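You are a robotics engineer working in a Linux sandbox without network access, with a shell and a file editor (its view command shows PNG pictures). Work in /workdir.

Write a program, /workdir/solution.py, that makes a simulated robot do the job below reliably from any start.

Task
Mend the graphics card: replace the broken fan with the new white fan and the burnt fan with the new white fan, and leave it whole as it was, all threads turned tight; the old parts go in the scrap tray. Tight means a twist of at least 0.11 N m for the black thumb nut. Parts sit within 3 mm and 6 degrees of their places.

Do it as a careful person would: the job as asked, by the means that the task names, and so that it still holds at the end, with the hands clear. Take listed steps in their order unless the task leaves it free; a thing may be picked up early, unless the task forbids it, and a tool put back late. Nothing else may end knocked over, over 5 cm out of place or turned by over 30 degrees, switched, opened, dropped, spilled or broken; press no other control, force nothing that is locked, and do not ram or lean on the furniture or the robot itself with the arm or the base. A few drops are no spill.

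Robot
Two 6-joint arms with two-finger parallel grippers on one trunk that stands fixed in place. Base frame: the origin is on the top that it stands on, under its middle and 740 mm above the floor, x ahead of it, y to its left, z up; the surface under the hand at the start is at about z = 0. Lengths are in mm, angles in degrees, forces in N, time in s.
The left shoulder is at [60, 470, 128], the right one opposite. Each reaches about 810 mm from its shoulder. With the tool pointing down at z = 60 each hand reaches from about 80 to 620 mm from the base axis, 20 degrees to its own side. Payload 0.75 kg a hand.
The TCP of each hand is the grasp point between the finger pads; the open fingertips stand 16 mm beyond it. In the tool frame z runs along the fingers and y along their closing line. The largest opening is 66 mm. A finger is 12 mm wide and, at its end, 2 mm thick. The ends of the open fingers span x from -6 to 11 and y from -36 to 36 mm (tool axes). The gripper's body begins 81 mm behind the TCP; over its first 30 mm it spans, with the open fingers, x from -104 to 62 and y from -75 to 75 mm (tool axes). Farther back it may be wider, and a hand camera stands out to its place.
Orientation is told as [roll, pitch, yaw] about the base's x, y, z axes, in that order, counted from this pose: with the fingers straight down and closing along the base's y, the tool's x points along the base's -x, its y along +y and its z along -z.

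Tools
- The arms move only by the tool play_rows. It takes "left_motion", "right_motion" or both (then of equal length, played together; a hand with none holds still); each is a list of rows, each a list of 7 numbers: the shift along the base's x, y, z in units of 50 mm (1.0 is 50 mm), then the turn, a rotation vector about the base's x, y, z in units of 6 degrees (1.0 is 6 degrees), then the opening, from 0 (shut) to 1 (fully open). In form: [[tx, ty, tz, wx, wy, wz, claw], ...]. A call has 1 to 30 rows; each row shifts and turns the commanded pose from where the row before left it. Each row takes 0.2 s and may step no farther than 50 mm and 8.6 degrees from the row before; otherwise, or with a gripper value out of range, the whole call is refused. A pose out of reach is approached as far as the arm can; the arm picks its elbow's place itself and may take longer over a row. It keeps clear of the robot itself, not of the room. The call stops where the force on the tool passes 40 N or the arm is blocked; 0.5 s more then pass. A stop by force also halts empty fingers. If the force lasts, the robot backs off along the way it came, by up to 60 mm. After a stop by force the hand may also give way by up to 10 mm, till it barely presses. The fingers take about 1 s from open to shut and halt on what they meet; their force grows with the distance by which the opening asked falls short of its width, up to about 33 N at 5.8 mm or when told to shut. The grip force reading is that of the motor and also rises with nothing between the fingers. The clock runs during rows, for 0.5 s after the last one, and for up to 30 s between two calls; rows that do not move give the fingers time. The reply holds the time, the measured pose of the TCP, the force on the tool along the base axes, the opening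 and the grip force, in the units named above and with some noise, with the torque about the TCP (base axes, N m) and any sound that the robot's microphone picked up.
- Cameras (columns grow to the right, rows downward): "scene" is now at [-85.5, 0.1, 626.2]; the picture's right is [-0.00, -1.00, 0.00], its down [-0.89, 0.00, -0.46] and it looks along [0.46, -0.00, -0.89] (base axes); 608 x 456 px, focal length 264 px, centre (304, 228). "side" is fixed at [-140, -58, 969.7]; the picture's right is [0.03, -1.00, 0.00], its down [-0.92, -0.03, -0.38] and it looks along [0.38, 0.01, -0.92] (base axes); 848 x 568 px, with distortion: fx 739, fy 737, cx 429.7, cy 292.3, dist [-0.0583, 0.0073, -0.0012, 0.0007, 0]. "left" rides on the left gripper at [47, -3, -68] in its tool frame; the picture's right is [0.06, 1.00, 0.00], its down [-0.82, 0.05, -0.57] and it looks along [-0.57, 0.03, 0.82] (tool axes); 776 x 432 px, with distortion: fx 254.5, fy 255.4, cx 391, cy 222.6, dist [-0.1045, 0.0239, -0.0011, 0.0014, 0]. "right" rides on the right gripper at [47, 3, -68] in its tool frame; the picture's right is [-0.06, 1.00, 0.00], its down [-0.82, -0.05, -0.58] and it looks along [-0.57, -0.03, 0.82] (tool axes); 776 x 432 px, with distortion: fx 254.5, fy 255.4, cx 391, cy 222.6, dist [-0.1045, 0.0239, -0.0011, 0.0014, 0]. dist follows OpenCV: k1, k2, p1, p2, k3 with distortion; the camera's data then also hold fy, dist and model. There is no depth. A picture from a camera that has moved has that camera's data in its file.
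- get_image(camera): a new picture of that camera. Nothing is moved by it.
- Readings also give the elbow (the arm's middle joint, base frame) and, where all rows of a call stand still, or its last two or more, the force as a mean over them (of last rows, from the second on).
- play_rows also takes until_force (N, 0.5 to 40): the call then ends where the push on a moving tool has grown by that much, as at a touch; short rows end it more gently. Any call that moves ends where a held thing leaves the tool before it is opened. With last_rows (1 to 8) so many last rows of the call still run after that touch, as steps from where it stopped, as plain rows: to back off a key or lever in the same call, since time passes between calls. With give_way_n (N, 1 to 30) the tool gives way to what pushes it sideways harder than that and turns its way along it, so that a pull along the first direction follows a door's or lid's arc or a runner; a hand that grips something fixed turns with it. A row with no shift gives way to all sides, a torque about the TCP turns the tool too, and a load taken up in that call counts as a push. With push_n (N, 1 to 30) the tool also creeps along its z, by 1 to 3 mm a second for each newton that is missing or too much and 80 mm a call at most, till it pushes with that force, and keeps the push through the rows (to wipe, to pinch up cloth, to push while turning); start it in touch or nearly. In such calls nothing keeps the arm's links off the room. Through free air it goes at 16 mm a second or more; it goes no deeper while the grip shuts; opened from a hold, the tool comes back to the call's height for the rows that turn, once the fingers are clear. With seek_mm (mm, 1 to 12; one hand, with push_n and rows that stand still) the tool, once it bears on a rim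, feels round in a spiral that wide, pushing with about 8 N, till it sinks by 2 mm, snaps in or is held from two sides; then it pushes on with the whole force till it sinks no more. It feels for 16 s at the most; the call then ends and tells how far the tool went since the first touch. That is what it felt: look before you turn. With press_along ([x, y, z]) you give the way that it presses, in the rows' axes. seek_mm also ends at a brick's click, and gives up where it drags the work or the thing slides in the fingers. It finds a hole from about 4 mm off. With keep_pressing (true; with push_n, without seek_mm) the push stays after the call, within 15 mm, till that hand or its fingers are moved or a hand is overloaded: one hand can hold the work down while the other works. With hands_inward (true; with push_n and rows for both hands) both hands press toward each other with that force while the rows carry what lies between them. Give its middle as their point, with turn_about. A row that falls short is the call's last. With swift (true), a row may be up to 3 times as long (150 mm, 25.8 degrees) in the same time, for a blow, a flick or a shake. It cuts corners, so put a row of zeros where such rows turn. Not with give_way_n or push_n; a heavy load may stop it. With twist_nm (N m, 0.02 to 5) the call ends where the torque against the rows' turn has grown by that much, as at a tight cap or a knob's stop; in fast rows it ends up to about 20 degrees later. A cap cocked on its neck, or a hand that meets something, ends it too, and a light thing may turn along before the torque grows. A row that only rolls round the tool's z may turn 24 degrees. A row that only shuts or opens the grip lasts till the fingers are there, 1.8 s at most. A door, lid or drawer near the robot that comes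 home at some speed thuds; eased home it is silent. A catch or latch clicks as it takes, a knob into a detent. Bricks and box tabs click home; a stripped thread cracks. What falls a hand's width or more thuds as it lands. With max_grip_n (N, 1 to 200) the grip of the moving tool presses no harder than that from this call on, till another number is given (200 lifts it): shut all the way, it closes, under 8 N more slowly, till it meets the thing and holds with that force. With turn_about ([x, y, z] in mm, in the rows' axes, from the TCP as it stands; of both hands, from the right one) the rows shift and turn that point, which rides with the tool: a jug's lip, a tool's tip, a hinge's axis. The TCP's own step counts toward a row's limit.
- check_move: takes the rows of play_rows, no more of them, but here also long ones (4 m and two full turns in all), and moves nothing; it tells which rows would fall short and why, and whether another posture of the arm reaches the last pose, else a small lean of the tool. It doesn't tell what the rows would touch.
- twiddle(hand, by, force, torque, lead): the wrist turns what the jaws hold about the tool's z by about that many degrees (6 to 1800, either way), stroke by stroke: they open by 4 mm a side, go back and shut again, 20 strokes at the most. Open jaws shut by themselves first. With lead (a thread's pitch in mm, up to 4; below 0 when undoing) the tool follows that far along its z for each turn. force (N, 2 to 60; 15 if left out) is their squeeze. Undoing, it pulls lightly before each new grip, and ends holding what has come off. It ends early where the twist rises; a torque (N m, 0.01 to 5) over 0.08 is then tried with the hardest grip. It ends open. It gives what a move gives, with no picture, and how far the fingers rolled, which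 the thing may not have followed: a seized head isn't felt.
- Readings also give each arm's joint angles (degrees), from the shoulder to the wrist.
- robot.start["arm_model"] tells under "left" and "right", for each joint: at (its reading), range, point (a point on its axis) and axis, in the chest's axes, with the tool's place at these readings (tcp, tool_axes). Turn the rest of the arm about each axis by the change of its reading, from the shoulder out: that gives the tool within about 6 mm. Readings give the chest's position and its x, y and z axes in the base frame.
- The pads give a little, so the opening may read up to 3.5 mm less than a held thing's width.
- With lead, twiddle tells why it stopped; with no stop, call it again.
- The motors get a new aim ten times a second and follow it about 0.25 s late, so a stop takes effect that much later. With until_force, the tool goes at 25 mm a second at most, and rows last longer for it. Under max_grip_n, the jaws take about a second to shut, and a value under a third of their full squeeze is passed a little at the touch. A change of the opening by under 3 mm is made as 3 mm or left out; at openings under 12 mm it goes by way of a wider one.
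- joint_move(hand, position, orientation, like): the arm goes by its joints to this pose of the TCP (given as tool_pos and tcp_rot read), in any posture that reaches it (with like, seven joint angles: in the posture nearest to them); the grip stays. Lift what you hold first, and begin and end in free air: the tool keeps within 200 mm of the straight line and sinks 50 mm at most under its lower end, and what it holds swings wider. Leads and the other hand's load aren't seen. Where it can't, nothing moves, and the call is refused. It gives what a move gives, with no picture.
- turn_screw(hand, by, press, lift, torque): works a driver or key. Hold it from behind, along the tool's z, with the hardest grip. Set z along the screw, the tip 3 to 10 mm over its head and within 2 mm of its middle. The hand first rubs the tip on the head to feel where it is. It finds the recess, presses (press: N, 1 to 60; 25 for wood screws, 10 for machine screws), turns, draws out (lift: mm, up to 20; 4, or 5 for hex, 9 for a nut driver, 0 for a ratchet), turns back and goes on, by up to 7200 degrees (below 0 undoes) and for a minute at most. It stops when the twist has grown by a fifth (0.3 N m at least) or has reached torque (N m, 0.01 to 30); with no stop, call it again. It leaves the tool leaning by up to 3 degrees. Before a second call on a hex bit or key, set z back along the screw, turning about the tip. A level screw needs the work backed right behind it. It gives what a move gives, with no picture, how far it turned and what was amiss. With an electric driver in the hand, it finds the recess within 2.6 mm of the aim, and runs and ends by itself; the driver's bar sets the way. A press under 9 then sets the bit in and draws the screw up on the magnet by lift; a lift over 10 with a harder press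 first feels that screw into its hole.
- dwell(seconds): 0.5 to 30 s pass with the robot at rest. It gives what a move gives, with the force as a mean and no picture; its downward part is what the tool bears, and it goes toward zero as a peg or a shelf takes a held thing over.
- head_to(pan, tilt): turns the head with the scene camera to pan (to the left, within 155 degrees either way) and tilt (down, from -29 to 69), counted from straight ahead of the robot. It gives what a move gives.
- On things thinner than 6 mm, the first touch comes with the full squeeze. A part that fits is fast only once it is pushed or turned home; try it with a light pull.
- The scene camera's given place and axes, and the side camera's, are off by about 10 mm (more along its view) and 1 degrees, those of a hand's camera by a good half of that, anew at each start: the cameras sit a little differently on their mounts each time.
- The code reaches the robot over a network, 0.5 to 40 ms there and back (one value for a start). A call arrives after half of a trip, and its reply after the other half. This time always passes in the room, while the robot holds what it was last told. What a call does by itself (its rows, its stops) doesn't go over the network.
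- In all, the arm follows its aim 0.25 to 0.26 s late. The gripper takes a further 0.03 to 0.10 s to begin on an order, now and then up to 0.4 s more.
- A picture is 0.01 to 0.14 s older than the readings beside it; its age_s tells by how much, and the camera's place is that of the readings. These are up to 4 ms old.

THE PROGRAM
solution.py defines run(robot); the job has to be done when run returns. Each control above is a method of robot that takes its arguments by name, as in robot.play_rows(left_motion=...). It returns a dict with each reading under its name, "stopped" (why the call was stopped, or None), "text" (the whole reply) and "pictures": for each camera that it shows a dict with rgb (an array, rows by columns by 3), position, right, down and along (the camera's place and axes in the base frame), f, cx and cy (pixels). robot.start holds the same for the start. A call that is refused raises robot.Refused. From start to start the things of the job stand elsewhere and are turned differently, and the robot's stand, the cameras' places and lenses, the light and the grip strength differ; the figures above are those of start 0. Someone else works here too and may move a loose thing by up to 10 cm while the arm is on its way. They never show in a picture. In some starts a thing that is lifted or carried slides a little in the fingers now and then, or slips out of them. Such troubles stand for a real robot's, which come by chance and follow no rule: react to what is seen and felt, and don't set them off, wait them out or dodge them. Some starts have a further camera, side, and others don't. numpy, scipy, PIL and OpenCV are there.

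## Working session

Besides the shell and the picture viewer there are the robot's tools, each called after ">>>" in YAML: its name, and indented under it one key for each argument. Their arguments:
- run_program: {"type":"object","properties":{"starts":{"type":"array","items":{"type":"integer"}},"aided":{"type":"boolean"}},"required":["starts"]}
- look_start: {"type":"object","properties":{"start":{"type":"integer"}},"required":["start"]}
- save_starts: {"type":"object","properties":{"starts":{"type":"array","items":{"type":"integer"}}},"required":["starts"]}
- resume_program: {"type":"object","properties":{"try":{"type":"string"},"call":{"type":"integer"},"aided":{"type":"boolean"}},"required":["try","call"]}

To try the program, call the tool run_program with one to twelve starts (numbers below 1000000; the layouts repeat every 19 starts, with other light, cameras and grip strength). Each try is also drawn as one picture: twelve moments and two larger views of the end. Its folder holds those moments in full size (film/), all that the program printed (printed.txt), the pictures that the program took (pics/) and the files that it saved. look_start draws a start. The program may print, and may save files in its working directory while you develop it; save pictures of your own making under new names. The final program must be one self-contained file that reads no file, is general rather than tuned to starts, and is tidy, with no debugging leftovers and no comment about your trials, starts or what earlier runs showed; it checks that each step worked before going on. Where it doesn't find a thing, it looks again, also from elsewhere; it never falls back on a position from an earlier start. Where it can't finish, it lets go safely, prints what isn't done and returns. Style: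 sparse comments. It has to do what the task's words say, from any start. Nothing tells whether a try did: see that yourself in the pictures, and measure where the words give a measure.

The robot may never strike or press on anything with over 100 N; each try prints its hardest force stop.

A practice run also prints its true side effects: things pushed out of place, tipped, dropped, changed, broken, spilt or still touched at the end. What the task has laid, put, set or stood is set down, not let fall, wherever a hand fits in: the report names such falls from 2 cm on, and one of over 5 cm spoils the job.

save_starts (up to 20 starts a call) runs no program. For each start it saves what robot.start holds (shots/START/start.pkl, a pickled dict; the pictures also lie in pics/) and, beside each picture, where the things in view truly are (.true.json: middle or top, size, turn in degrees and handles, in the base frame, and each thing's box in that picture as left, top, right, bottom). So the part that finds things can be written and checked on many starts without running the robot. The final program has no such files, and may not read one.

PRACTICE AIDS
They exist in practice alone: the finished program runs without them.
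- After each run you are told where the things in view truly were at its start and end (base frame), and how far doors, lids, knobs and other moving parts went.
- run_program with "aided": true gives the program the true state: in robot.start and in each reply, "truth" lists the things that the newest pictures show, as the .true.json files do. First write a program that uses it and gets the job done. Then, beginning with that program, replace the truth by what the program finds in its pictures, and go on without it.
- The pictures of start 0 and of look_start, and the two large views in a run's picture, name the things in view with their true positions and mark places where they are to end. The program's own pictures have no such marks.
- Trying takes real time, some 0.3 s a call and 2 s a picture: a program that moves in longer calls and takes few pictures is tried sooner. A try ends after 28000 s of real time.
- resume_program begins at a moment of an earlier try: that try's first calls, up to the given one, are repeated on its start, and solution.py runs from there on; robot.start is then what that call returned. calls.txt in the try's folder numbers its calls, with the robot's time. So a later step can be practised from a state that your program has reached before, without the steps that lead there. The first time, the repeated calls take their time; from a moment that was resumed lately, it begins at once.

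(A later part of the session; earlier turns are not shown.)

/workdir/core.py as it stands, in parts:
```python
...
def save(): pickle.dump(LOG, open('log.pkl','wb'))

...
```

```bash
cd /workdir && cat src/d_arm.py
```

```text
# ---------------------------------------------------------------- the arms

def finger_edges(width):
    E = np.vstack([line([8.54, 2.16, 14], [15.74, 18, -22], [1, 0, .5], 1.6),
                   line([6.5, .04, 15.12], [.5, -.06, 14.9], [0, -.2, 1], .75),
                   line([-2.23, .15, 13], [-23.28, 6.02, -45], [-1, 0, 0], 2)])
    E[:, 1] += width / 2
    return np.vstack([E, E * np.tile([1, -1, 1], 3)])


def camera_mount(view, given, width):
    """The hand camera's true pose in the tool's frame, from the fingers in its picture."""
    E, light = finger_edges(width), view.rgb.max(2)
    soft = cv2.GaussianBlur(np.clip(light, 40, 100), (0, 0), 2)
    across = view.normals(inv(given), E)[1]
    shifts = np.array(list(itertools.product(range(-12, 13), range(-12, 13), range(-20, 21, 2))))
    uv = view.project(apply(inv(given), E[:, :3]) - shifts[:, None])
    best = shifts[(sample(soft, uv + 3 * across) - sample(soft, uv - 3 * across)).mean(1).argmax()]
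    x, _, _, share = fit(view, lambda x: inv(given @ twist(x)), lambda *_: [(-light, E)],
                         np.diag([6, 6, 10, .75, .75, .75]) ** 2, (6, 3, 2, 2), np.r_[best, 0, 0, 0])
    return given @ twist(x), share


def about_pads(x):
    return flat(0, 0, 10) @ twist(x) @ flat(0, 0, -10)


def polyline(points):
    return np.vstack([np.linspace(a, b, 8) for a, b in zip(points, points[1:])])


def round_trunk(A, B):
    """Corners that keep the way between two poses off the trunk."""
    gaps = np.hypot(*np.linspace(A[:2, 3], B[:2, 3]).T)
    if gaps.min() > min(170, gaps[0], gaps[-1]) - 5:
        return []
    x = np.clip(max(A[0, 3], B[0, 3]), 140, 170)
    return [flat(x - P[0, 3], 0) @ P for P in (A, B) if P[0, 3] < x - 10]


class Chain:
    """An arm's kinematics."""

    def __init__(self, start, hand):
        model, chest = start['arm_model'][hand], np.array(start['chest position'])
        self.zero = np.array(model['at'])[JOINTS]
        self.points = np.array(model['point'])[JOINTS] + chest
        self.axes = np.array(model['axis'])[JOINTS]
        self.axes /= np.linalg.norm(self.axes, axis=1)[:, None]
        self.tool = pose(Rotation.from_matrix(np.array(model['tool_axes']).T).as_matrix(), model['tcp'] + chest)

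    def links(self, q):
        turns = [pose(R, p - R @ p) for p, R in zip(self.points, rot(self.axes * (q - self.zero)[:, None]))]
        return np.array(list(itertools.accumulate(turns, np.matmul)))

    def fk(self, q):
        return self.links(q)[-1] @ self.tool

    def jacobian(self, q, ahead=0.):
        links = self.links(q)
        axes = np.einsum('nij,nj->ni', links[:, :3, :3], self.axes)
        points = np.einsum('nij,nj->ni', links[:, :3, :3], self.points) + links[:, :3, 3]
        point = apply(links[-1] @ self.tool, [0, 0, ahead])
        return np.vstack([np.radians(np.cross(axes, point - points)).T, axes.T])

    def ik(self, T, q):
        for _ in range(60):
            step = np.linalg.solve(self.jacobian(q), diff(T, self.fk(q)))
            q = q + step / max(1, abs(step).max() / 12)
            if abs(step).max() < 1e-3:
                return q
        raise Trouble('a pose is out of reach')


class Arm:
    """Moves one arm in true poses.

    The joints' offsets from their readings are estimated from the pictures, together with the pose of the
    thing looked at. Their sag and friction are learned as the arm moves, and the aim leads them by that much.
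    """
    FRICTION = np.array([.36, .68, .35, .06, .06, .4])
    SCATTER = np.array([.1, .12, .18, .08, .08, .15])

    def __init__(self, robot, hand):
        self.robot, self.hand = robot, hand
        self.chain = Chain(robot.start, hand)
        self.shoulder = self.chain.points[1]
        self.rest = down([300, np.sign(self.shoulder[1]) * 440, 240])
        self.read(robot.start)
        self.command, self.aim, self.opening = self.reading, self.q, 1.
        self.drag = np.c_[np.zeros(6), self.FRICTION]
        self.drag_P = np.array([np.diag(s) ** 2 for s in zip([.15, .4, .3, .1, .1, .15], [.1, .2, .1, 0, 0, .12])])
        self.offsets, self.card_offsets, self.q_seen = np.zeros(6), np.zeros(6), self.q
        self.P = np.diag([1, 1.5, 1.5, 2.5, 2.5, 3] + [0] * 6) ** 2
        self.subject = self.held = self.hold = self.view = None
        self.in_step, self.busy = False, False
        self.given_mount = self.mount = inv(self.reading) @ View(robot.start['pictures'][hand]).T
        self.clockwise = -np.sign(self.chain.jacobian(self.q)[5, 5])

    def read(self, reply):
        self.position, self.angles = reply[self.hand + '_tool_pos'], reply[self.hand + '_tcp_rot']
        self.joints = reply[self.hand + '_joint angles']
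        self.reading = pose(Rotation.from_euler('xyz', self.angles, degrees=True).as_matrix() @ DOWN, self.position)
        self.q = np.array(self.joints)[JOINTS]
        if self.q[2] > 25:
            self.q = self.chain.ik(self.reading, self.q)
        self.width = reply[self.hand + '_grip_width']
        self.torque = -np.dot(reply[self.hand + '_moment'], self.reading[:3, 2])
        self.borne = reply[self.hand + '_ft_force'][2]
        self.r = reply  #dev

    def at(self):
        return self.chain.fk(self.q + self.offsets)

    # Reach

    def stretch(self, T):
        return np.linalg.norm(apply(T, [0, 0, -HAND]) - self.shoulder)

    def outward(self, T):
        way = (T[:3, 3] - self.shoulder) * [1, 1, 0]
        return way / np.linalg.norm(way)

    def bearing(self, T):
        return np.degrees(np.arctan2(*self.outward(T)[1::-1]))

    def handy_yaw(self, T, period):
        """Of the frame's like turns, the one that twists the wrist least."""
        twisted = heading(T) - self.bearing(T)
        return wrap(twisted, period) - twisted

    def cramp(self, T):
        """How much too near the gripper's body comes to the arm's own foot or to the trunk, or the forearm to the trunk."""
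        x, y, _ = apply(inv(T), [[*self.shoulder[:2], T[2, 3] + 95], [0, 0, T[2, 3] + 95]]).T
        forearm = np.hypot(*np.linspace(self.shoulder, apply(T, [0, 0, -HAND]))[:, :2].T).min()
        return max(0, 95 - forearm, *[100, 40] - np.hypot(np.maximum(abs(x + 21) - 83, 0), np.maximum(abs(y) - 75, 0)))

    def strain(self, T):
        """The cramp, and how much too far the elbow is folded or the wrist straightened or twisted."""
        if self.stretch(T) > REACH:
            return 3 * self.cramp(T)
        q = self.chain.ik(T, USUAL[JOINTS])
        return 3 * self.cramp(T) + 8 * max(0, q[2] - 150, 30 - q[4], abs(wrap(q[5])) + abs(self.offsets[5]) - 167)

    def within_reach(self, T):
        axis = np.cross(self.outward(T), [0, 0, 1])
        leaned = (pose(rot(axis * angle) @ T[:3, :3], T[:3, 3]) for angle in range(60))
        return next((L for L in leaned if self.stretch(L) <= REACH + 4), T)

    # Commands

    def sync(self):
        """Makes the commanded pose known again, as it is not at first, after a stop or after falling short."""
        self.command, self.aim, self.in_step = self.reading, self.q, False
        with contextlib.suppress(self.robot.Refused):
            self.read(self.robot.joint_move(hand=self.hand, position=self.position, orientation=self.angles, like=self.joints))
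            self.in_step = True
        self.drag_P[:, 0, 0] += .15 ** 2

    def unwind(self):
        """Goes home by the joints, into the usual posture: rows lead out of neither a flipped wrist nor a straight elbow."""
        place = up(self.rest, 60)[:3, 3].tolist()
        self.read(self.robot.joint_move(hand=self.hand, position=place, orientation=[0, 0, 0], like=USUAL.tolist()))
        self.sync()

    def play(self, aims, opening=None):
        self.opening = self.opening if opening is None else opening
        rows, start, here = [], self.q, self.at()
        for aim in aims:
            step = diff(self.chain.fk(aim), self.command)
            most = 8.2 if (aim - self.aim)[:5].any() else 23.6
            n = int(max(np.linalg.norm(step[:3]) / 48, np.linalg.norm(step[3:]) / most)) + 1
            rows += [(step / n / [50, 50, 50, 6, 6, 6]).tolist() + [float(self.opening)]] * n
            self.command, self.aim = self.chain.fk(aim), aim
        stopped = None
        while rows and not stopped:
            reply = self.robot.play_rows(**{self.hand + '_motion': rows[:30]})
            self.read(reply)
            rows, stopped = rows[30:], reply['stopped']
            dev_reply(self, reply)  #dev
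        self.drag_P[:, 0, 0] += (.006 * abs(self.q - start)[:5].max()) ** 2
        if stopped:
            self.command, self.aim, self.in_step = self.reading, self.q, False
        if self.held and self.width < self.held.width - 5:
            lost, self.held = self.held, None
            lost.lose((self.at() if stopped else here) @ self.hold)
            self.subject = None
            raise Trouble(f'the {lost.name} slipped out of the fingers')
        if stopped:
            raise Trouble(stopped)

    def lead(self, q, way=0):
        lever = self.chain.jacobian(q)[2]
        sag, loaded = lever * [0, .11, .14, 0, 0, 0], (lever + 7.8) * [0, -.068, 0, 0, 0, 0]
        return sag + self.drag[:, 0] + way * (self.drag[:, 1] + loaded)

    def learn(self, way, freed=False):
        miss = self.aim - self.q - self.lead(self.q, way)
        if not self.in_step or abs(miss).max() > 2:
            return
        for j in np.flatnonzero((abs(way) > .99) | WRIST & freed):
            h, P = np.array([1, way[j]]), self.drag_P[j]
            P[0, 0] += (.3 * self.SCATTER[j]) ** 2
            gain = P @ h / (h @ P @ h + self.SCATTER[j] ** 2)
            self.drag[j] += gain * miss[j]
            P -= np.outer(gain, h @ P)

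    def grip(self, opening):
        self.play([self.aim], opening)

    def relax(self):
        self.play([self.q + self.lead(self.q)])

    def roll(self, by):
        self.play(np.linspace(self.aim, self.aim + [0, 0, 0, 0, 0, by * self.clockwise], int(abs(by) / 23.5) + 2)[1:])

    def roll_to(self, angle):
        self.roll(angle - self.aim[5] * self.clockwise)

    def move(self, *goals, step=35., opening=None):
        """Straight lines through free air; the last joint takes its own way so that it stays in range."""
        q, aims, arm = self.q + self.offsets, [], np.array([1, 1, 1, 1, 1, 0])
        for goal in goals:
            end = self.chain.ik(goal, q)
            end[5] = np.clip(wrap(end[5]), -172, 172)
            start, spin = self.chain.fk(q * arm), np.array([q[5], end[5]])
            d = diff(self.chain.fk(end * arm), start)
            turn = d[3:] + [0, 0, self.clockwise * (spin[0] - spin[1])]
            n = int(max(np.linalg.norm(d[:3]) / step, np.linalg.norm(turn) / 7.5)) + 1
            for s in np.arange(1, n + 1) / n:
                p = self.chain.ik(pose(rot(d[3:] * s) @ start[:3, :3], start[:3, 3] + d[:3] * s), q * arm)
                p[5] += spin @ [1 - s, s]
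                way, q = np.clip((p - q) / .05, -1, 1), p
                aims.append(q - self.offsets + self.lead(q - self.offsets, way))
        self.play(aims + aims[-1:], opening)
        short = abs(self.aim - self.q)[:5]
        if self.in_step and (short <= [2, 3, 3, 1, 1]).all():
            return self.learn(way)
        dev('   FELL SHORT', self.aim - self.q)  #dev
        self.sync()
        if short.max() > 20:
            raise Trouble('the arm falls far short of its aim')

    def swing(self, T, opening=None):
        """For turning the hand from down to level and back, where the forearm rolls a long way."""
        here = self.at()
        d = diff(T, here)
        self.move(*[pose(rot(d[3:] * s) @ here[:3, :3], here[:3, 3] + d[:3] * s) for s in np.arange(1, 15) / 14], opening=opening)

    def beside_middle(self):
        side = np.sign(self.shoulder[1])
        return down([MEETING[0], side * 200, MEETING[2]], -90 * side)

    def travel(self, T, opening=None):
        if slant(self.at()) > 55:
            self.move(self.at() @ flat(0, 0, -35), step=12)
            self.swing(self.beside_middle())
        here, goals = self.at(), [T]
        if apart(here, T) > 25 or np.linalg.norm(diff(here, T)[3:]) > 20:
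            start, end = (up(P, max(0, TRAVEL_Z - P[2, 3])) for P in (here, T))
            corners = start, *round_trunk(start, end), end
            goals = [P for P in corners if not np.allclose(P, here) and not np.allclose(P, T)] + goals
        self.move(*map(self.within_reach, goals), opening=opening)

    # Fine moves

    def nudge(self, dq, rows=2, shake=False):
        """A small step of the joints; a shake of the last one frees the wrist, which then needs no lead."""
        sticky = ~(WRIST & shake)
        way = np.sign(dq) * (abs(dq) > [.01, .01, .01, .02, .02, .15]) * sticky
        half = self.drag[:, 1] / 2
        resting = np.clip(self.aim - self.q - self.lead(self.q), -half, half) * (way == 0) * sticky
        aims = self.q + self.lead(self.q + dq, way) + resting + np.outer(np.linspace(0, 1, rows) if rows > 2 else (1, 1), dq)
        aims[0, 5] += 1.5 * shake
        self.play(aims)
        return way

    def settle(self, T, side=.6, height=1., tilt=1., yaw=.5):
        """Brings the fingertips to the pose, leaving as many of the sticky joints alone as it can."""
        weights, tips, drag = np.array([20, 20, 1 / height, 1 / tilt, 1 / tilt, 10]), flat(0, 0, TIP), self.drag.copy()
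        for attempt in range(12):
            miss, J = diff(T @ tips, self.at() @ tips), self.chain.jacobian(self.q + self.offsets, TIP)
            if attempt and miss[2] < -1.5 and self.borne > 20:
                self.drag = drag
                raise Trouble('something is in the way of the hand')
            for large in ([], [1], [0], [2], [0, 1], [1, 2], [0, 2], [0, 1, 2]):
                used, dq = large + [3, 4, 5], np.zeros(6)
                dq[used] = np.linalg.lstsq(weights[:, None] * J[:, used], weights * miss, rcond=None)[0]
                left = miss - J @ dq
                if max(abs(left[2]) / height, np.hypot(*left[3:5]) / tilt) < 1 + (attempt / 7) ** 2 and np.hypot(*left[:2]) < .1:
                    break
            if not large and np.hypot(*miss[:2]) < side and abs(miss[5]) < yaw:
                break
            if abs(dq).max() > 4:
                self.move(T, step=15)
            else:
                q0 = self.q  #dev
                self.learn(self.nudge(dq, shake=True), freed=True)
                if VERBOSE: dev('      nudge', miss, dq, self.q - q0 - dq)  #dev
        dev('   settle', attempt, -diff(T @ tips, self.at() @ tips))  #dev
        miss = diff(T @ tips, self.at() @ tips)
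        if np.linalg.norm(miss[:3]) > 4 or abs(miss[5]) > yaw + 3:
            raise Trouble('the hand does not get to its place')

    def plumb(self, q):
        """Joint step that lowers the fingertips straight by 1 mm, with the shoulder and the wrist alone."""
        dq, used = np.zeros(6), [1, 3, 4, 5]
        dq[used] = np.linalg.solve(self.chain.jacobian(q, TIP)[np.ix_([0, 1, 2, 5], used)], [0, 0, -1, 0])
        return dq

    def above(self, T, by):
        """The pose from which sinking by that much leads to T."""
        q = self.chain.ik(T, self.q)
        return self.chain.fk(q - by * self.plumb(q - by / 2 * self.plumb(q)))

    def sink(self, by):
        """Returns the share of the way that the hand went."""
        q, before = self.q + self.offsets, apply(self.at(), [0, 0, TIP])[2]
        self.nudge(by * self.plumb(q + by / 2 * self.plumb(q)), 2 + int(abs(by) / 3))
        return (before - apply(self.at(), [0, 0, TIP])[2]) / by

    def give(self):
        """The way down that one degree of the shoulder makes: a measure for light pushes."""
        return 1 / abs(self.plumb(self.q)[1])

    def touch_down(self, limit, share=.65):
        floor = self.at()[2, 3] - limit
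        while self.sink(self.give()) > share:
            if self.at()[2, 3] < floor:
                raise Trouble('nothing bears the part')

    def steer(self, T, shake=0.):
        """The shoulder's aim creeps down, to a light push at most, while the wrist keeps the fingertips over T.

        Returns whether something bears the hand.
        """
        J, tips = self.chain.jacobian(self.q + self.offsets, TIP), flat(0, 0, TIP)
        miss, way = diff(T @ tips, self.at() @ tips)[[0, 1, 5]], np.zeros(6)
        way[1] = -np.sign(J[2, 1])

        def push():
            return (self.aim - self.q - self.lead(self.q, way))[1] * way[1]

        aim = self.aim + way * (np.clip(push() + .25, 0, .9) - push())
        dq = np.r_[0, 0, 0, .7 * np.linalg.solve(J[[0, 1, 5], 3:], miss)]
        sticky = np.sign(dq) * (abs(dq) > [0, 0, 0, .04, .04, .2]) * (not shake)
        aim = np.where(WRIST & ((sticky != 0) | bool(shake)), self.q + dq + self.lead(self.q, sticky), aim)
        self.play(aim + np.outer([shake, -shake, 0] if shake else [0, 0], np.arange(6) == 5))
        if VERBOSE: dev('      steer', miss, round(push(), 2), self.r[self.hand + '_ft_force'])  #dev
        return push() > .65

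    def lift(self, by):
        goal = self.at()[2, 3] + by
        for _ in range(5):
            if self.at()[2, 3] < goal - 3:
                self.sink(self.at()[2, 3] - goal)
        return self.at()[2, 3] > goal - by / 2

    # Holding

    def grasp(self, thing, grip):
        """Shuts the fingers on a thing; grip is the pose meant for the tool in the thing's frame."""
        self.grip(0)
        self.subject = None
        if abs(self.width + 1.5 - thing.width) > 2.5:
            raise Trouble(f'the fingers did not close on the {thing.name}')
        self.held, self.hold = thing, twist(diff(inv(self.at()) @ thing.T @ grip) * [1, 0, 1, 0, 1, 0]) @ inv(grip)
        thing.seated, thing.handled, thing.failed_grips = False, True, []

    def release(self, room):
        self.relax()
        thing, self.held, self.subject = self.held, None, None
        thing.T = self.at() @ self.hold
        self.grip(min(1, (thing.width + room) / 66))

    def carried(self):
        return self.at() @ self.hold

    # Seeing

    def snap(self):
        picture = self.robot.get_image(camera=self.hand)['pictures'][self.hand]
        dev_picture(self, picture)  #dev
        return View(picture)

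    def picture(self, with_load=False):
        view, to_camera = self.snap(), inv(self.mount)
        rim = polyline(np.array([[-30, 8, -62], [-1.5, 0, 15], [8.4, 0, 15.2], [8.4, 1.8, 15.2], [18.5, 24, -36],
                                 [22, 45, -45], [20, 70, -60]]) + [0, self.width / 2, 0])
        for side in (1, -1):
            uv = view.project(apply(to_camera, rim * [1, side, 1]))
            far = uv[-1, 0] + side * 600
            view.hide(np.vstack([uv, [far, uv[-1, 1]], [far, 900], [uv[0, 0], 900]]))
        if self.held and not with_load:
            loop = polyline(np.array([[1, 1, 0], [1, -1, 0], [-1, -1, 0], [-1, 1, 0], [1, 1, 0]]))
            for z in (0, .5, 1):
                view.hide(view.project(apply(to_camera @ self.hold, (loop + [0, 0, z]) * self.held.size)))
        return view

    def calibrate(self):
        self.mount, share = camera_mount(self.snap(), self.given_mount, self.width)
        dev('   mount', self.hand, diff(inv(self.given_mount) @ self.mount), share)  #dev
        return share > .6

    def seen(self, T):
        return inv(self.at() @ self.mount) @ T

    def refine(self, thing, T, start):
        """Fits the thing and the joints' offsets to the picture; returns merit, pose, offsets and covariance."""
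        way = abs(self.q - self.q_seen)[:5].max()
        drift = np.r_[np.array([.06, .06, .06, .15, .15]) + .01 * way, .05 + .001 * way, .1, .1, 0, 0, 0, .02]
        x, P = np.r_[np.zeros(6), diff(inv(thing.T) @ T)], self.P + np.diag(drift ** 2)
        propped = thing.fallen and (slant(T) > 1 or T[2, 3] > 1)
        tracked = thing is self.subject and np.hypot(*x[6:8]) < 8 and abs(x[11]) < 5
        if tracked:
            T = thing.T
        else:
            T, spread = (T, thing.fallen_spread) if propped else (level(T), thing.spread)
            x, P = np.zeros(12), linalg.block_diag(P[:6, :6], np.diag(spread) ** 2)
            if not thing.fallen:
                x[8] = (T - thing.T)[2, 3]
                T = up(T, -x[8])
        x[6:8] += start

        def place(x):
            return inv(self.chain.fk(self.q + self.offsets + x[:6]) @ self.mount) @ T @ twist(x[6:])

        x, P, count, share = fit(self.view, place, thing.edges, P, thing.reaches, x)
        doubt = np.trace(np.linalg.inv(np.linalg.inv(P)[6:, 6:])[:2, :2]) ** .5
        FITS.append((count, round(float(share), 2), round(float(doubt), 1)))  #dev
        lenient = .15 * (tracked or thing.fallen and thing is self.subject)
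        sound = count >= thing.least * (1 - .3 * tracked) and share > thing.least_share - lenient and doubt < 2.5
        merit = count * share ** 3 * sound * thing.trust(self.view, place(x)) * (1 - .1 * propped)
        return merit, T @ twist(x[6:]), self.offsets + x[:6], P

    def locate(self, thing, places, span, limit, allowed):
        attitudes, least = (thing.attitudes, .65) if len(places) > 1 else ([np.eye(4)], .45)
        found = [(score, T @ D) for T in places for score, D in
                 match(self.view, self.seen(T), thing.near, span, thing.turns(limit), thing.step, thing.in_sight)]
        found = sorted((item for item in found if item[0] > least and allowed(item[1])), key=lambda item: -item[0])
        if not found and thing is self.subject and not thing.fallen:
            found = [(0, places[0])]
        fits = [self.refine(thing, T @ attitude, start)
                for _, T in found[:2 + min(len(places), 12)] for start in thing.starts for attitude in attitudes]
        fits = [result for result in fits if result[0] and allowed(result[1])]
        dev_look(self, thing, found, fits)  #dev
        return [(*result, thing.overturned) for result in fits]

    def look(self, thing, span=40, allowed=lambda T: True, may_lie=None):
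        """Finds a thing near its last known place, lying anyhow if it fell; corrects its pose and the joints' offsets."""
        self.view, faces, limit = self.picture(), [thing.overturned], thing.turn_limit
        rounds = [[thing.T], [up(thing.T, z) for z in thing.heights]]
        if thing.fallen and thing is not self.subject:
            rounds, span, limit = thing.landings(), span + 30, 90
            faces = sorted(may_lie or thing.faces, key=lambda face: face == thing.overturned)
        for places in filter(None, rounds):
            fits = []
            for thing.overturned in faces:
                fits += self.locate(thing, places, span, limit, allowed)
            if fits:
                _, thing.T, self.offsets, self.P, thing.overturned = max(fits, key=lambda result: result[0])
                self.subject, self.q_seen = thing, self.q
                return True
        return False

    def height_above(self, thing):
        """The tool's height in a thing's frame, by the camera alone."""
        X, P = self.seen(thing.T), np.diag([3, 3, 6, 1, 1, 1]) ** 2
        x = fit(self.picture(), lambda x: X @ twist(x), thing.edges, P, thing.reaches, np.zeros(6))[0]
        return inv(self.mount @ X @ twist(x))[2, 3]

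    def inspect(self):
        """Measures how the held thing sits in the fingers, where it may have slid or swung."""
        thing, view = self.held, self.picture(with_load=True)

        def fit_from(hold, start):
            x, _, count, share = fit(view, lambda x: inv(self.mount) @ about_pads(x) @ hold, thing.edges_held,
                                     np.diag(thing.play) ** 2, thing.reaches_held, np.array(start, float))
            FITS.append((count * share - np.linalg.norm(x), count, round(share, 2), x))  #dev
            sound = count >= thing.least_held and share > thing.share_held
            return (count * share - np.linalg.norm(x)) * sound, about_pads(x) @ hold

        for swings in ([0], [-12, 12, -24, 24, -36, 36]):
            fits = [fit_from(about_pads([0, 0, 0, 0, swing, 0]) @ self.hold, [dx, 0, dz, 0, 0, 0])
                    for swing in swings for dx in (0, -3, 3) for dz in (0, 4)]
            merit, hold = max(fits, key=lambda result: result[0])
            dev('   inspect', thing.name, swings, *max(FITS, key=lambda f: f[0])[1:]); FITS.clear()  #dev
            if merit > 0:
                self.hold = hold
                return
```

```bash
cd /workdir && awk '$2>200 && $2<262' runs/097_start234/calls.txt | tr '\n' ';'; echo; awk '$2>650' runs/097_start234/calls.txt | tr '\n' ';'; ls runs/097_start234/pics | sed -n '1,400p' | tr '\n' ' ' | cut -c1-6000
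```

```text
149 200.6 s play_rows;150 201.5 s play_rows;151 204.6 s play_rows;152 205.3 s play_rows;153 206.2 s play_rows;154 209.3 s play_rows;155 210.2 s play_rows;156 211.3 s play_rows;157 214.5 s play_rows;158 215.2 s play_rows;159 216.1 s play_rows;160 219.2 s play_rows;161 220.1 s play_rows;162 221.0 s play_rows;163 221.9 s play_rows;164 225.1 s play_rows;165 225.8 s play_rows;166 226.7 s play_rows;167 229.9 s play_rows;168 230.8 s play_rows;169 231.9 s play_rows;170 232.8 s play_rows;171 236.0 s play_rows;172 236.7 s play_rows;173 237.6 s play_rows;174 240.7 s play_rows;175 241.6 s play_rows;176 242.7 s play_rows;177 243.7 s play_rows;178 246.8 s play_rows;179 246.8 s get_image;180 247.9 s play_rows;181 248.6 s play_rows;182 249.3 s play_rows;183 250.3 s play_rows;184 253.4 s play_rows;185 254.3 s play_rows;186 255.2 s play_rows;187 256.1 s play_rows;188 259.2 s play_rows;189 259.2 s get_image;190 260.4 s play_rows;191 261.5 s play_rows;192 261.5 s get_image;
519 653.3 s play_rows;520 657.1 s play_rows;521 657.1 s get_image;522 658.5 s play_rows;523 658.5 s get_image;524 660.8 s play_rows;525 661.8 s play_rows;526 661.8 s get_image;527 663.3 s play_rows;528 663.3 s get_image;529 667.3 s play_rows;530 668.5 s head_to;531 668.5 s get_image;532 672.0 s play_rows;533 672.8 s joint_move;534 672.8 s get_image;535 673.8 s play_rows;536 673.8 s get_image;537 674.8 s play_rows;538 674.8 s get_image;539 675.8 s play_rows;540 675.9 s get_image;541 677.2 s play_rows;542 677.9 s joint_move;543 677.9 s get_image;544 679.3 s play_rows;545 680.7 s play_rows;546 680.7 s get_image;547 682.7 s play_rows;548 682.7 s get_image;549 687.2 s play_rows;550 688.7 s head_to;551 688.7 s get_image;552 692.4 s play_rows;553 692.4 s get_image;554 693.4 s play_rows;555 693.4 s get_image;556 694.4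 s play_rows;557 694.4 s get_image;558 695.4 s play_rows;559 695.5 s get_image;560 696.8 s play_rows;561 697.5 s joint_move;562 697.5 s get_image;563 698.9 s play_rows;564 700.2 s play_rows;565 700.2 s get_image;566 702.6 s play_rows;567 702.6 s get_image;568 707.5 s play_rows;569 707.5 s get_image;570 710.9 s play_rows;571 711.6 s joint_move;572 711.6 s get_image;573 712.7 s play_rows;574 712.7 s get_image;575 713.7 s play_rows;576 713.7 s get_image;577 715.3 s play_rows;578 716.0 s joint_move;579 716.0 s get_image;580 717.4 s play_rows;581 717.4 s get_image;582 718.3 s play_rows;583 719.2 s play_rows;584 719.2 s get_image;585 724.3 s play_rows;586 724.3 s get_image;587 729.9 s play_rows;588 730.6 s play_rows;589 731.4 s joint_move;590 731.4 s get_image;591 732.4 s play_rows;592 733.1 s joint_move;593 733.8 s play_rows;594 734.6 s joint_move;595 735.3 s play_rows;596 736.0 s play_rows;597 736.8 s play_rows;598 737.5 s joint_move;599 738.2 s play_rows;600 739.0 s joint_move;601 739.7 s play_rows;602 740.4 s joint_move;603 741.1 s play_rows;604 741.9 s joint_move;605 742.6 s play_rows;606 743.3 s joint_move;607 744.0 s play_rows;608 744.8 s joint_move;609 745.5 s play_rows;610 746.2 s joint_move;611 746.9 s play_rows;612 747.6 s joint_move;613 749.0 s play_rows;614 749.9 s play_rows;615 749.9 s get_image;616 750.9 s play_rows;617 750.9 s get_image;618 751.9 s play_rows;619 751.9 s get_image;620 752.9 s play_rows;621 754.2 s play_rows;622 754.9 s joint_move;623 755.7 s play_rows;624 756.4 s joint_move;625 756.4 s get_image;626 758.6 s play_rows;627 758.6 s get_image;628 759.6 s play_rows;629 759.6 s get_image;630 760.6 s play_rows;631 761.9 s play_rows;632 762.6 s joint_move;633 763.4 s play_rows;634 764.1 s joint_move;635 764.1 s get_image;636 766.4 s play_rows;637 766.4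 s get_image;638 767.4 s play_rows;639 767.4 s get_image;640 768.4 s play_rows;641 769.7 s play_rows;642 770.5 s joint_move;643 774.0 s play_rows;000_left.json 000_left.png 000_right.json 000_right.png 000_scene.json 000_scene.png 000_side.json 000_side.png 004_left.json 004_left.png 008_right.json 008_right.png 010_scene.json 010_scene.png 012_right.json 012_right.png 015_right.json 015_right.png 017_right.json 017_right.png 019_right.json 019_right.png 023_left.json 023_left.png 025_left.json 025_left.png 028_left.json 028_left.png 030_left.json 030_left.png 034_scene.json 034_scene.png 036_left.json 036_left.png 039_left.json 039_left.png 115_left.json 115_left.png 127_left.json 127_left.png 129_left.json 129_left.png 133_left.json 133_left.png 144_right.json 144_right.png 146_right.json 146_right.png 212_right.json 212_right.png 222_right.json 222_right.png 226_right.json 226_right.png 229_right.json 229_right.png 239_right.json 239_right.png 241_right.json 241_right.png 249_right.json 249_right.png 258_right.json 258_right.png 260_right.json 260_right.png 263_right.json 263_right.png 271_right.json 271_right.png 274_right.json 274_right.png 284_right.json 284_right.png 287_scene.json 287_scene.png 289_left.json 289_left.png 291_left.json 291_left.png 293_left.json 293_left.png 295_left.json 295_left.png 307_left.json 307_left.png 324_left.json 324_left.png 329_left.json 329_left.png 330_left.json 330_left.png 333_right.json 333_right.png 336_right.json 336_right.png 338_right.json 338_right.png 346_right.json 346_right.png 349_right.json 349_right.png 359_right.json 359_right.png 362_scene.json 362_scene.png 364_left.json 364_left.png 366_left.json 366_left.png 368_left.json 368_left.png 370_left.json 370_left.png 387_left.json 387_left.png 403_left.json 403_left.png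 409_left.json 409_left.png 410_left.json 410_left.png 413_right.json 413_right.png 415_right.json 415_right.png 417_right.json 417_right.png 419_right.json 419_right.png 429_right.json 429_right.png 447_right.json 447_right.png 454_left.json 454_left.png 456_left.json 456_left.png 463_left.json 463_left.png 465_left.json 465_left.png 467_left.json 467_left.png 472_left.json 472_left.png 571_right.json 571_right.png 573_right.json 573_right.png 576_right.json 576_right.png 578_right.json 578_right.png 581_scene.json 581_scene.png 584_right.json 584_right.png 587_right.json 587_right.png 590_right.json 590_right.png 593_right.json 593_right.png 596_right.json 596_right.png 599_right.json 599_right.png 601_right.json 601_right.png 604_scene.json 604_scene.png 607_right.json 607_right.png 610_right.json 610_right.png 613_right.json 613_right.png 616_right.json 616_right.png 619_right.json 619_right.png 622_right.json 622_right.png 624_right.json 624_right.png 626_side.json 626_side.png 629_right.json 629_right.png 632_right.json 632_right.png 635_right.json 635_right.png 638_right.json 638_right.png 640_right.json 640_right.png 643_right.json 643_right.png 645_right.json 645_right.png 650_right.json 650_right.png 678_right.json 678_right.png 681_right.json 681_right.png 684_right.json 684_right.png 691_right.json 691_right.png 694_right.json 694_right.png 697_right.json 697_right.png 704_right.json 704_right.png 707_right.json 707_right.png 710_right.json 710_right.png 
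```

```bash
cd /workdir && ls runs/097_start234/film && python3 - <<'E'
from PIL import Image
import glob
p='runs/097_start234/pics/'
ims=[Image.open(p+n).convert('RGB').resize((608,456)) if 'scene' in n or 'side' in n else Image.open(p+n).convert('RGB').resize((608,338)) for n in ['034_scene.png','287_scene.png','581_scene.png','229_right.png','571_right.png','578_right.png','584_right.png','645_right.png','650_right.png']]
W=Image.new('RGB',(608*3,456+338*2))
for i,im in enumerate(ims):
    W.paste(im,((i%3)*608,[0,456,456+338][i//3]))
W.save('/tmp/m234.png')
E
cat src/c_things.py | sed -n '1,246p'; sed -n 1,50p src/a_geom.py
```

```text
00_0s.png
01_31s.png
02_59s.png
03_107s.png
04_150s.png
05_209s.png
06_290s.png
07_391s.png
08_494s.png
09_612s.png
10_689s.png
11_774s.png
# ---------------------------------------------------------------- the things

def band(distance, inner, outer):
    """Template: 1 inside a shape and -1 in a band round it."""
    return 1. * (distance < 0) - ((distance > inner) & (distance < outer))


def screw_edges(view, fans):
    E = np.vstack([ring([x, y, 12], 1.9, 1, 10) for x in (-20.5, 20.5) for y in (-20.5, 20.5)])
    return view.rgb.mean(2), np.vstack([moved(T, E) for T in fans])


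def screw_template(x, y):
    return 1. * (np.hypot(abs(x) - 20.5, abs(y) - 20.5) < 1.2)


class Thing:
    """near and far: patterns for a hand's camera and the head's, as (height, radius, evidence, template).

    home is a part's pose in the card's frame, and like_turn the angle between its possible grips.
    """
    period, like_turn, step, turn_step, turn_limit = 180, 180, 2., 2, 25
    spread, fallen_spread = (20, 20, 1.5, .3, .3, 10), (20, 20, 20, 10, 10, 10)
    starts, reaches = [(0, 0)], (12, 8, 5, 3, 2)
    least, least_share, likeness, in_sight = 50, .7, .55, .25
    play, reaches_held, least_held, share_held = (3, .5, 3, .7, 5, .7), (10, 6, 3, 2), 40, .6
    faces, attitudes, heights = (False, True), [np.eye(4)], []
    pad, room, shifts, scrap, fell_from, arm = 3, 14, [0], False, 0, None

    def __init__(self, name, home=None, seated=True):
        self.name, self.home, self.seated = name, home, seated and home is not None
        self.T, self.fallen, self.overturned, self.handled, self.failed_grips = None, False, False, False, []

    @property
    def far(self):
        return self.near

    def edges_held(self, view, X):
        return self.edges(view, X)

    def trust(self, view, X):
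        return .2 if self.overturned else 1

    def turns(self, limit):
        n = int(min(limit, self.period / 2) / self.turn_step)
        return np.arange(-n, n + 1) * self.turn_step

    def grip(self, yaw, pitch=0, shift=0, rise=0):
        """The tool's pose in the thing's frame when it holds the thing."""
        return flat(0, 0, 0, yaw) @ down([shift, 0, self.grip_z + rise + abs(pitch) / 25], 0, pitch) @ flat(-self.pad, 0, -TIP)

    def lose(self, T):
        self.T, self.seated, self.fallen, self.fell_from = flat(*T[:2, 3], 0, heading(T)), False, True, T[2, 3]

    def landings(self):
        """Rounds of guesses at a fallen thing's height and tilt: flat, then propped up; or aloft in the other hand."""
        if slant(self.T) > 60:
            return [[self.T @ flat(0, 0, z) for z in (-12, 0, 12)]]
        tilts = [rot(angle * axis) for angle in (14, 28) for axis in ring(0, 1, n=8)[:, :3]]
        return [[pose(R, [*self.T[:2, 3], z]) @ flat(0, 0, 0, heading(self.T)) for R in turns for z in heights]
                for turns, heights in (([np.eye(3)], range(0, 76, 12)), (tilts, (4, 14, 54, 66)))]


class Shroud(Thing):
    size, width, grip_z = (108, 29, 9), 58, 1.8
    shifts, attitudes = [0, -30, 30, -60, 60, -90, 90], [twist([0, 0, 0, lean, 0, 0]) for lean in (0, -20, 20)]
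    near = (9, 125, lambda rgb, step: redness(rgb),
            lambda x, y: band(np.maximum(box(x, y, 107, 28), 23 - np.hypot(np.minimum(abs(x), abs(abs(x) - 58)), y)), 3, 12))

    def edges(self, view, X):
        z = 2.5 if self.overturned else 9
        E = np.vstack([line([s * 108, a, z], [s * 108, a + 13, z], [s, 0, 0]) for s in (-1, 1) for a in (-25, 12)]
                      + [ring([x, 0, z], 22, -1) for x in SEATS])
        sides = silhouette(X, 108, 29, 9, 4)
        return [(view.rgb @ RED, np.vstack([sides[sides[:, 7] != 0], E[facing(X, E) < 3]]))]

    def trust(self, view, X):
        """Overturned, it shows the shaded insides of its walls as grooves."""
        grooved = False
        for side in (-1, 1):
            rgb, seen = view.read(X, np.array([[-90, -85, -32, -26, 26, 32, 85, 90]]).T, side * np.arange(17, 31), 9)
            red = (rgb @ RED)[seen.all(1)].sum(0)
            banks = np.minimum(np.maximum.accumulate(red), np.maximum.accumulate(red[::-1])[::-1])
            grooved |= (banks - red).max() > .06 * red.max()
        return 1 if grooved == self.overturned else .2


class Fan(Thing):
    """Seen by the four screws in its top or, when overturned, by its outline and struts."""
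    size, width, grip_z, shifts = (25, 25, 12), 50, 3.5, [0, -14, 14]
    period, like_turn, turn_limit, in_sight = 90, 90, 45, .6
    spread = (20, 20, 4, 1.5, 1.5, 10)
    reaches_held, least_held = (8, 5, 3, 2), 18
    least = property(lambda self: 40 if self.overturned else 24)
    least_share = property(lambda self: .8 if self.overturned else .7)
    likeness = property(lambda self: .4 if self.scrap else .6)
    step = property(lambda self: 1.5 if self.overturned else .7)
    turn_step = property(lambda self: 6 if self.overturned else 3)
    reaches = property(lambda self: (8, 6, 4, 3, 2, 2) if self.overturned else (4, 3, 2, 2))

    @property
    def near(self):
        if not self.overturned:
            return 12, 32, dotness, screw_template
        return (12, 46, lambda rgb, step: -brightness(rgb),
                lambda x, y: band(box(x, y, 24, 24), 4, 9) * (np.hypot(x, y) > 22) - (not self.scrap) * (np.hypot(x, y) < 19))

    @property
    def far(self):
        if not self.scrap:
            return 12, 30, lambda rgb, step: np.log(rgb.min(-1) + 15) / 1.5, lambda x, y: band(np.hypot(x, y) - 13, 9, 14)
        return 8, 46, lambda rgb, step: -brightness(rgb), lambda x, y: band(np.hypot(x, y) - 27, 10, 18) * (np.hypot(x, y) > 12)

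    def edges(self, view, X):
        if not self.overturned:
            return [screw_edges(view, [np.eye(4)])]
        strut = np.vstack([line([2.5, s * 1.5, 12], [17.5, s * 1.5, 12], [0, s, 0], 2.5) for s in (-1, 1)])
        struts = [moved(flat(0, 0, 0, angle), strut) for angle in range(0, 360, 90) if not self.scrap]
        return [(-40 * brightness(view.rgb), np.vstack([silhouette(X, *self.size, 2), *struts]))]


def around(view, X, radii, z):
    a = np.radians(np.arange(0, 360, 5.))
    r = np.array(radii, float)[:, None]
    return (a,) + view.read(X, r * np.cos(a), r * np.sin(a), z)


def printed(view, X):
    """Whether the place lies on white paper, such as the leaflet with its pictures of parts."""
    blue = blueness(view.rgb)
    bench = np.median(view.rgb[blue > np.median(blue)].min(-1))
    return (around(view, X, [50, 70, 90], 0)[1].min(-1) > 2 * bench).mean() > .35


def hub_colour(view, X):
    return np.median(around(view, X, [7.5], 11.5)[1][0], 0)


def blade_phase(view, X):
    """Direction of one of the seven blades, in the fan's frame."""
    a, rgb, _ = around(view, X, [13, 15, 17, 19], 7)
    light = np.clip(rgb.mean(-1) / np.percentile(rgb.mean(-1), 50), 0, 1).mean(0)
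    return np.degrees(np.angle((light * np.exp(7j * a)).sum())) / 7


class Nut(Thing):
    """A knurled head on a narrower neck. Half overturned, it lies on its side with the head toward x."""
    size, width, faces, leans = (9, 9, 18), 18, (0, .5, 1), (33, -42)
    period, step, room, turned = 0, 1., 13, 0
    reaches, least, likeness = (5, 3, 2, 2), 18, .85
    play, reaches_held, least_held, share_held = (2, .3, 2, .3, 5, .3), (8, 5, 3, 2), 8, .45
    near = (13, 22, lambda rgb, step: -brightness(rgb), lambda x, y: band(np.hypot(x, y) - 8, 6, 12))
    lying = property(lambda self: self.overturned == .5)
    least_share = property(lambda self: .66 if self.fallen else .6)
    like_turn = property(lambda self: 90 if self.lying else 15)
    pad = property(lambda self: 3 if self.overturned else 0)
    grip_z = property(lambda self: 3.5 if self.overturned else 6.5)
    spread = property(lambda self: (20, 20, 2, .05, .05, 20 if self.lying else .05))
    fallen_spread = property(lambda self: (20, 20, 8, *self.spread[3:]))
    attitudes = property(lambda self: [flat(0, 0, 0, yaw) for yaw in range(0, 360, 30 if self.lying else 360)])

    @property
    def starts(self):
        return [(0, 0), *ring(0, 4.5, n=6)[:, :2], *ring(0, 9, n=12)[:, :2]][:7 if self.lying else None]

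    def landings(self):
        return [[flat(*self.T[:2, 3], z) for z in (0, 66)]]

    def edges(self, view, X):
        """Those points of its rims and flanks past which the camera has a free view."""
        body = twist([0, 0, 9, 0, 180 * self.overturned, 0]) @ flat(0, 0, -9)
        eye, E = inv(X @ body)[:3, 3], []
        for radius, low, high in ((7, 0, 6), (8.8, 6, 18)):
            E += [ring([0, 0, z], radius) + np.eye(9)[8] * sign for z, sign in ((low, -1), (high, 1))]
            aside = np.arccos(radius / max(radius, np.hypot(*eye[:2])))
            E += [moved(flat(0, 0, 0, np.degrees(np.arctan2(eye[1], eye[0]) + angle)),
                        line([radius, 0, low], [radius, 0, high], [1, 0, 0], 1.5)) for angle in (-aside, aside)]
        E = np.vstack(E)
        beside = E[:, :3] + .12 * E[:, 6:]
        rays = (beside - eye) / np.linalg.norm(beside - eye, axis=1)[:, None]
        x, y, z = (beside + np.arange(-20, 20, .4)[:, None, None] * rays).T
        hidden = ((np.hypot(x, y) < np.where(z < 6, 7, 8.8)) & (abs(z - 9) < 9)).any(1)
        return [(view.blackness, moved(body, E[~hidden]))]

    def edges_held(self, view, X):
        """Where the top is glossy its outline fades, but the bore stands out."""
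        return self.edges(view, X) + [(-view.rgb.mean(2), ring([0, 0, 18], 2.6, n=16))] * (not self.overturned)

    def trust(self, view, X):
        """How black it is just inside its outline, against just outside."""
        uv, across, _ = view.normals(X, self.edges(view, X)[0][1])
        contrast = sample(view.blackness, (uv - 1.2 * across)[None]) - sample(view.blackness, (uv + 1.2 * across)[None])
        return max(.01, np.clip(contrast, -30, 30).mean()) ** 2 / len(uv)


class Tray(Thing):
    size = (85, 55, 28)
    reaches = (24, 12, 8, 5, 3, 2)
    near = (14, 122, lambda rgb, step: redness(rgb), lambda x, y: band(box(x, y, 82, 52), 8, 20))

    def edges(self, view, X):
        return [(100 * redness(view.rgb), silhouette(X, *self.size, 8))]


class Card(Thing):
    """The card in its clamp, seen by its shroud or, when that is off, by the fans in their seats."""
    size = (145, 60, 81)
    spread, heights = (20, 20, .1, .03, .03, 10), (-9, -6, -3, 3, 6, 9)

    def __init__(self):
        super().__init__('graphics card')
        self.shroud = Shroud('shroud', flat(0, 0, SHROUD_Z))
        self.nuts = [Nut('thumb nut', flat(x, 0, NUT_Z)) for x in STUDS]
        self.fans = [Fan('fan', flat(x, 0, SEAT_Z)) for x in SEATS]

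    parts = property(lambda self: [self.shroud, *self.nuts, *self.fans])
    seats = property(lambda self: [fan.home for fan in self.fans if fan.seated])
    covered = property(lambda self: self.shroud.seated)
    step = property(lambda self: 2. if self.covered else .8)
    turn_step = property(lambda self: 2 if self.covered else 1)
    reaches = property(lambda self: (16, 10, 6, 3, 2) if self.covered else (4, 3, 2, 2))
    least = property(lambda self: 40 if self.covered else 30)
    likeness = property(lambda self: .55 if self.covered else .8)

    @property
    def near(self):
        if self.covered:
            return (NUT_Z,) + Shroud.near[1:]
        return SEAT_Z + 12, 86, dotness, lambda x, y: sum(screw_template(x - seat[0, 3], y) for seat in self.seats)

    @property
    def far(self):
        if self.covered:
            return self.near
        return (SEAT_Z, 140, lambda rgb, step: ramp(-blueness(rgb), -.1, -.02) - redness(rgb),
                lambda x, y: band(box(x, y, 105, 26), 16, 30))

    def edges(self, view, X):
        if self.covered:
            return [(channel, moved(self.shroud.home, E)) for channel, E in self.shroud.edges(view, X @ self.shroud.home)]
        side = line([-2.4, 5, 60], [2.4, 5, 60], [0, 1, 0], 1.2)
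        E = np.vstack([moved(flat(x, 0, 0, a), side) for x in STUDS for a in range(0, 360, 60)])
        brass = view.rgb @ np.float32([.5, .5, -1])
        return [screw_edges(view, self.seats), (brass, E[facing(X, E) < 0])]


"""Mends the graphics card: nuts and shroud off, two fans swapped, shroud and nuts on again.

Lengths are in mm and angles in degrees. A thing's frame lies in the middle of its underside.
"""
import contextlib
import functools
import itertools

import cv2
import numpy as np
from scipy import linalg, ndimage
from scipy.spatial.transform import Rotation

DOWN = np.diag([-1., 1., -1.])
JOINTS = [0, 1, 3, 4, 5, 6]
WRIST = np.arange(6) > 2
USUAL = np.array([0, 0, 0, 90, 0, 90, 0.])
TIP = 15.
HAND = 200.
REACH = 582.
TRAVEL_Z = 115.
MEETING = (200, 0, 250)
BENCH = np.mgrid[-120:420:4., -560:560:4.]
RED = np.float32([1, -.5, -.5])
SEATS = (-58, 0, 58)
STUDS = (-99, 99)
SEAT_Z, SHROUD_Z, NUT_Z, THREAD_Z, STUD_TOP = 48., 54., 63., 68.4, 73.


class Trouble(Exception):
    """A step did not work out."""


# ---------------------------------------------------------------- geometry

def rot(vector):
    return Rotation.from_rotvec(np.radians(vector)).as_matrix()


def pose(R, p):
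    T = np.eye(4)
    T[:3, :3], T[:3, 3] = R, p
    return T


def inv(T):
    return pose(T[:3, :3].T, -T[:3, :3].T @ T[:3, 3])


def apply(T, points):
```

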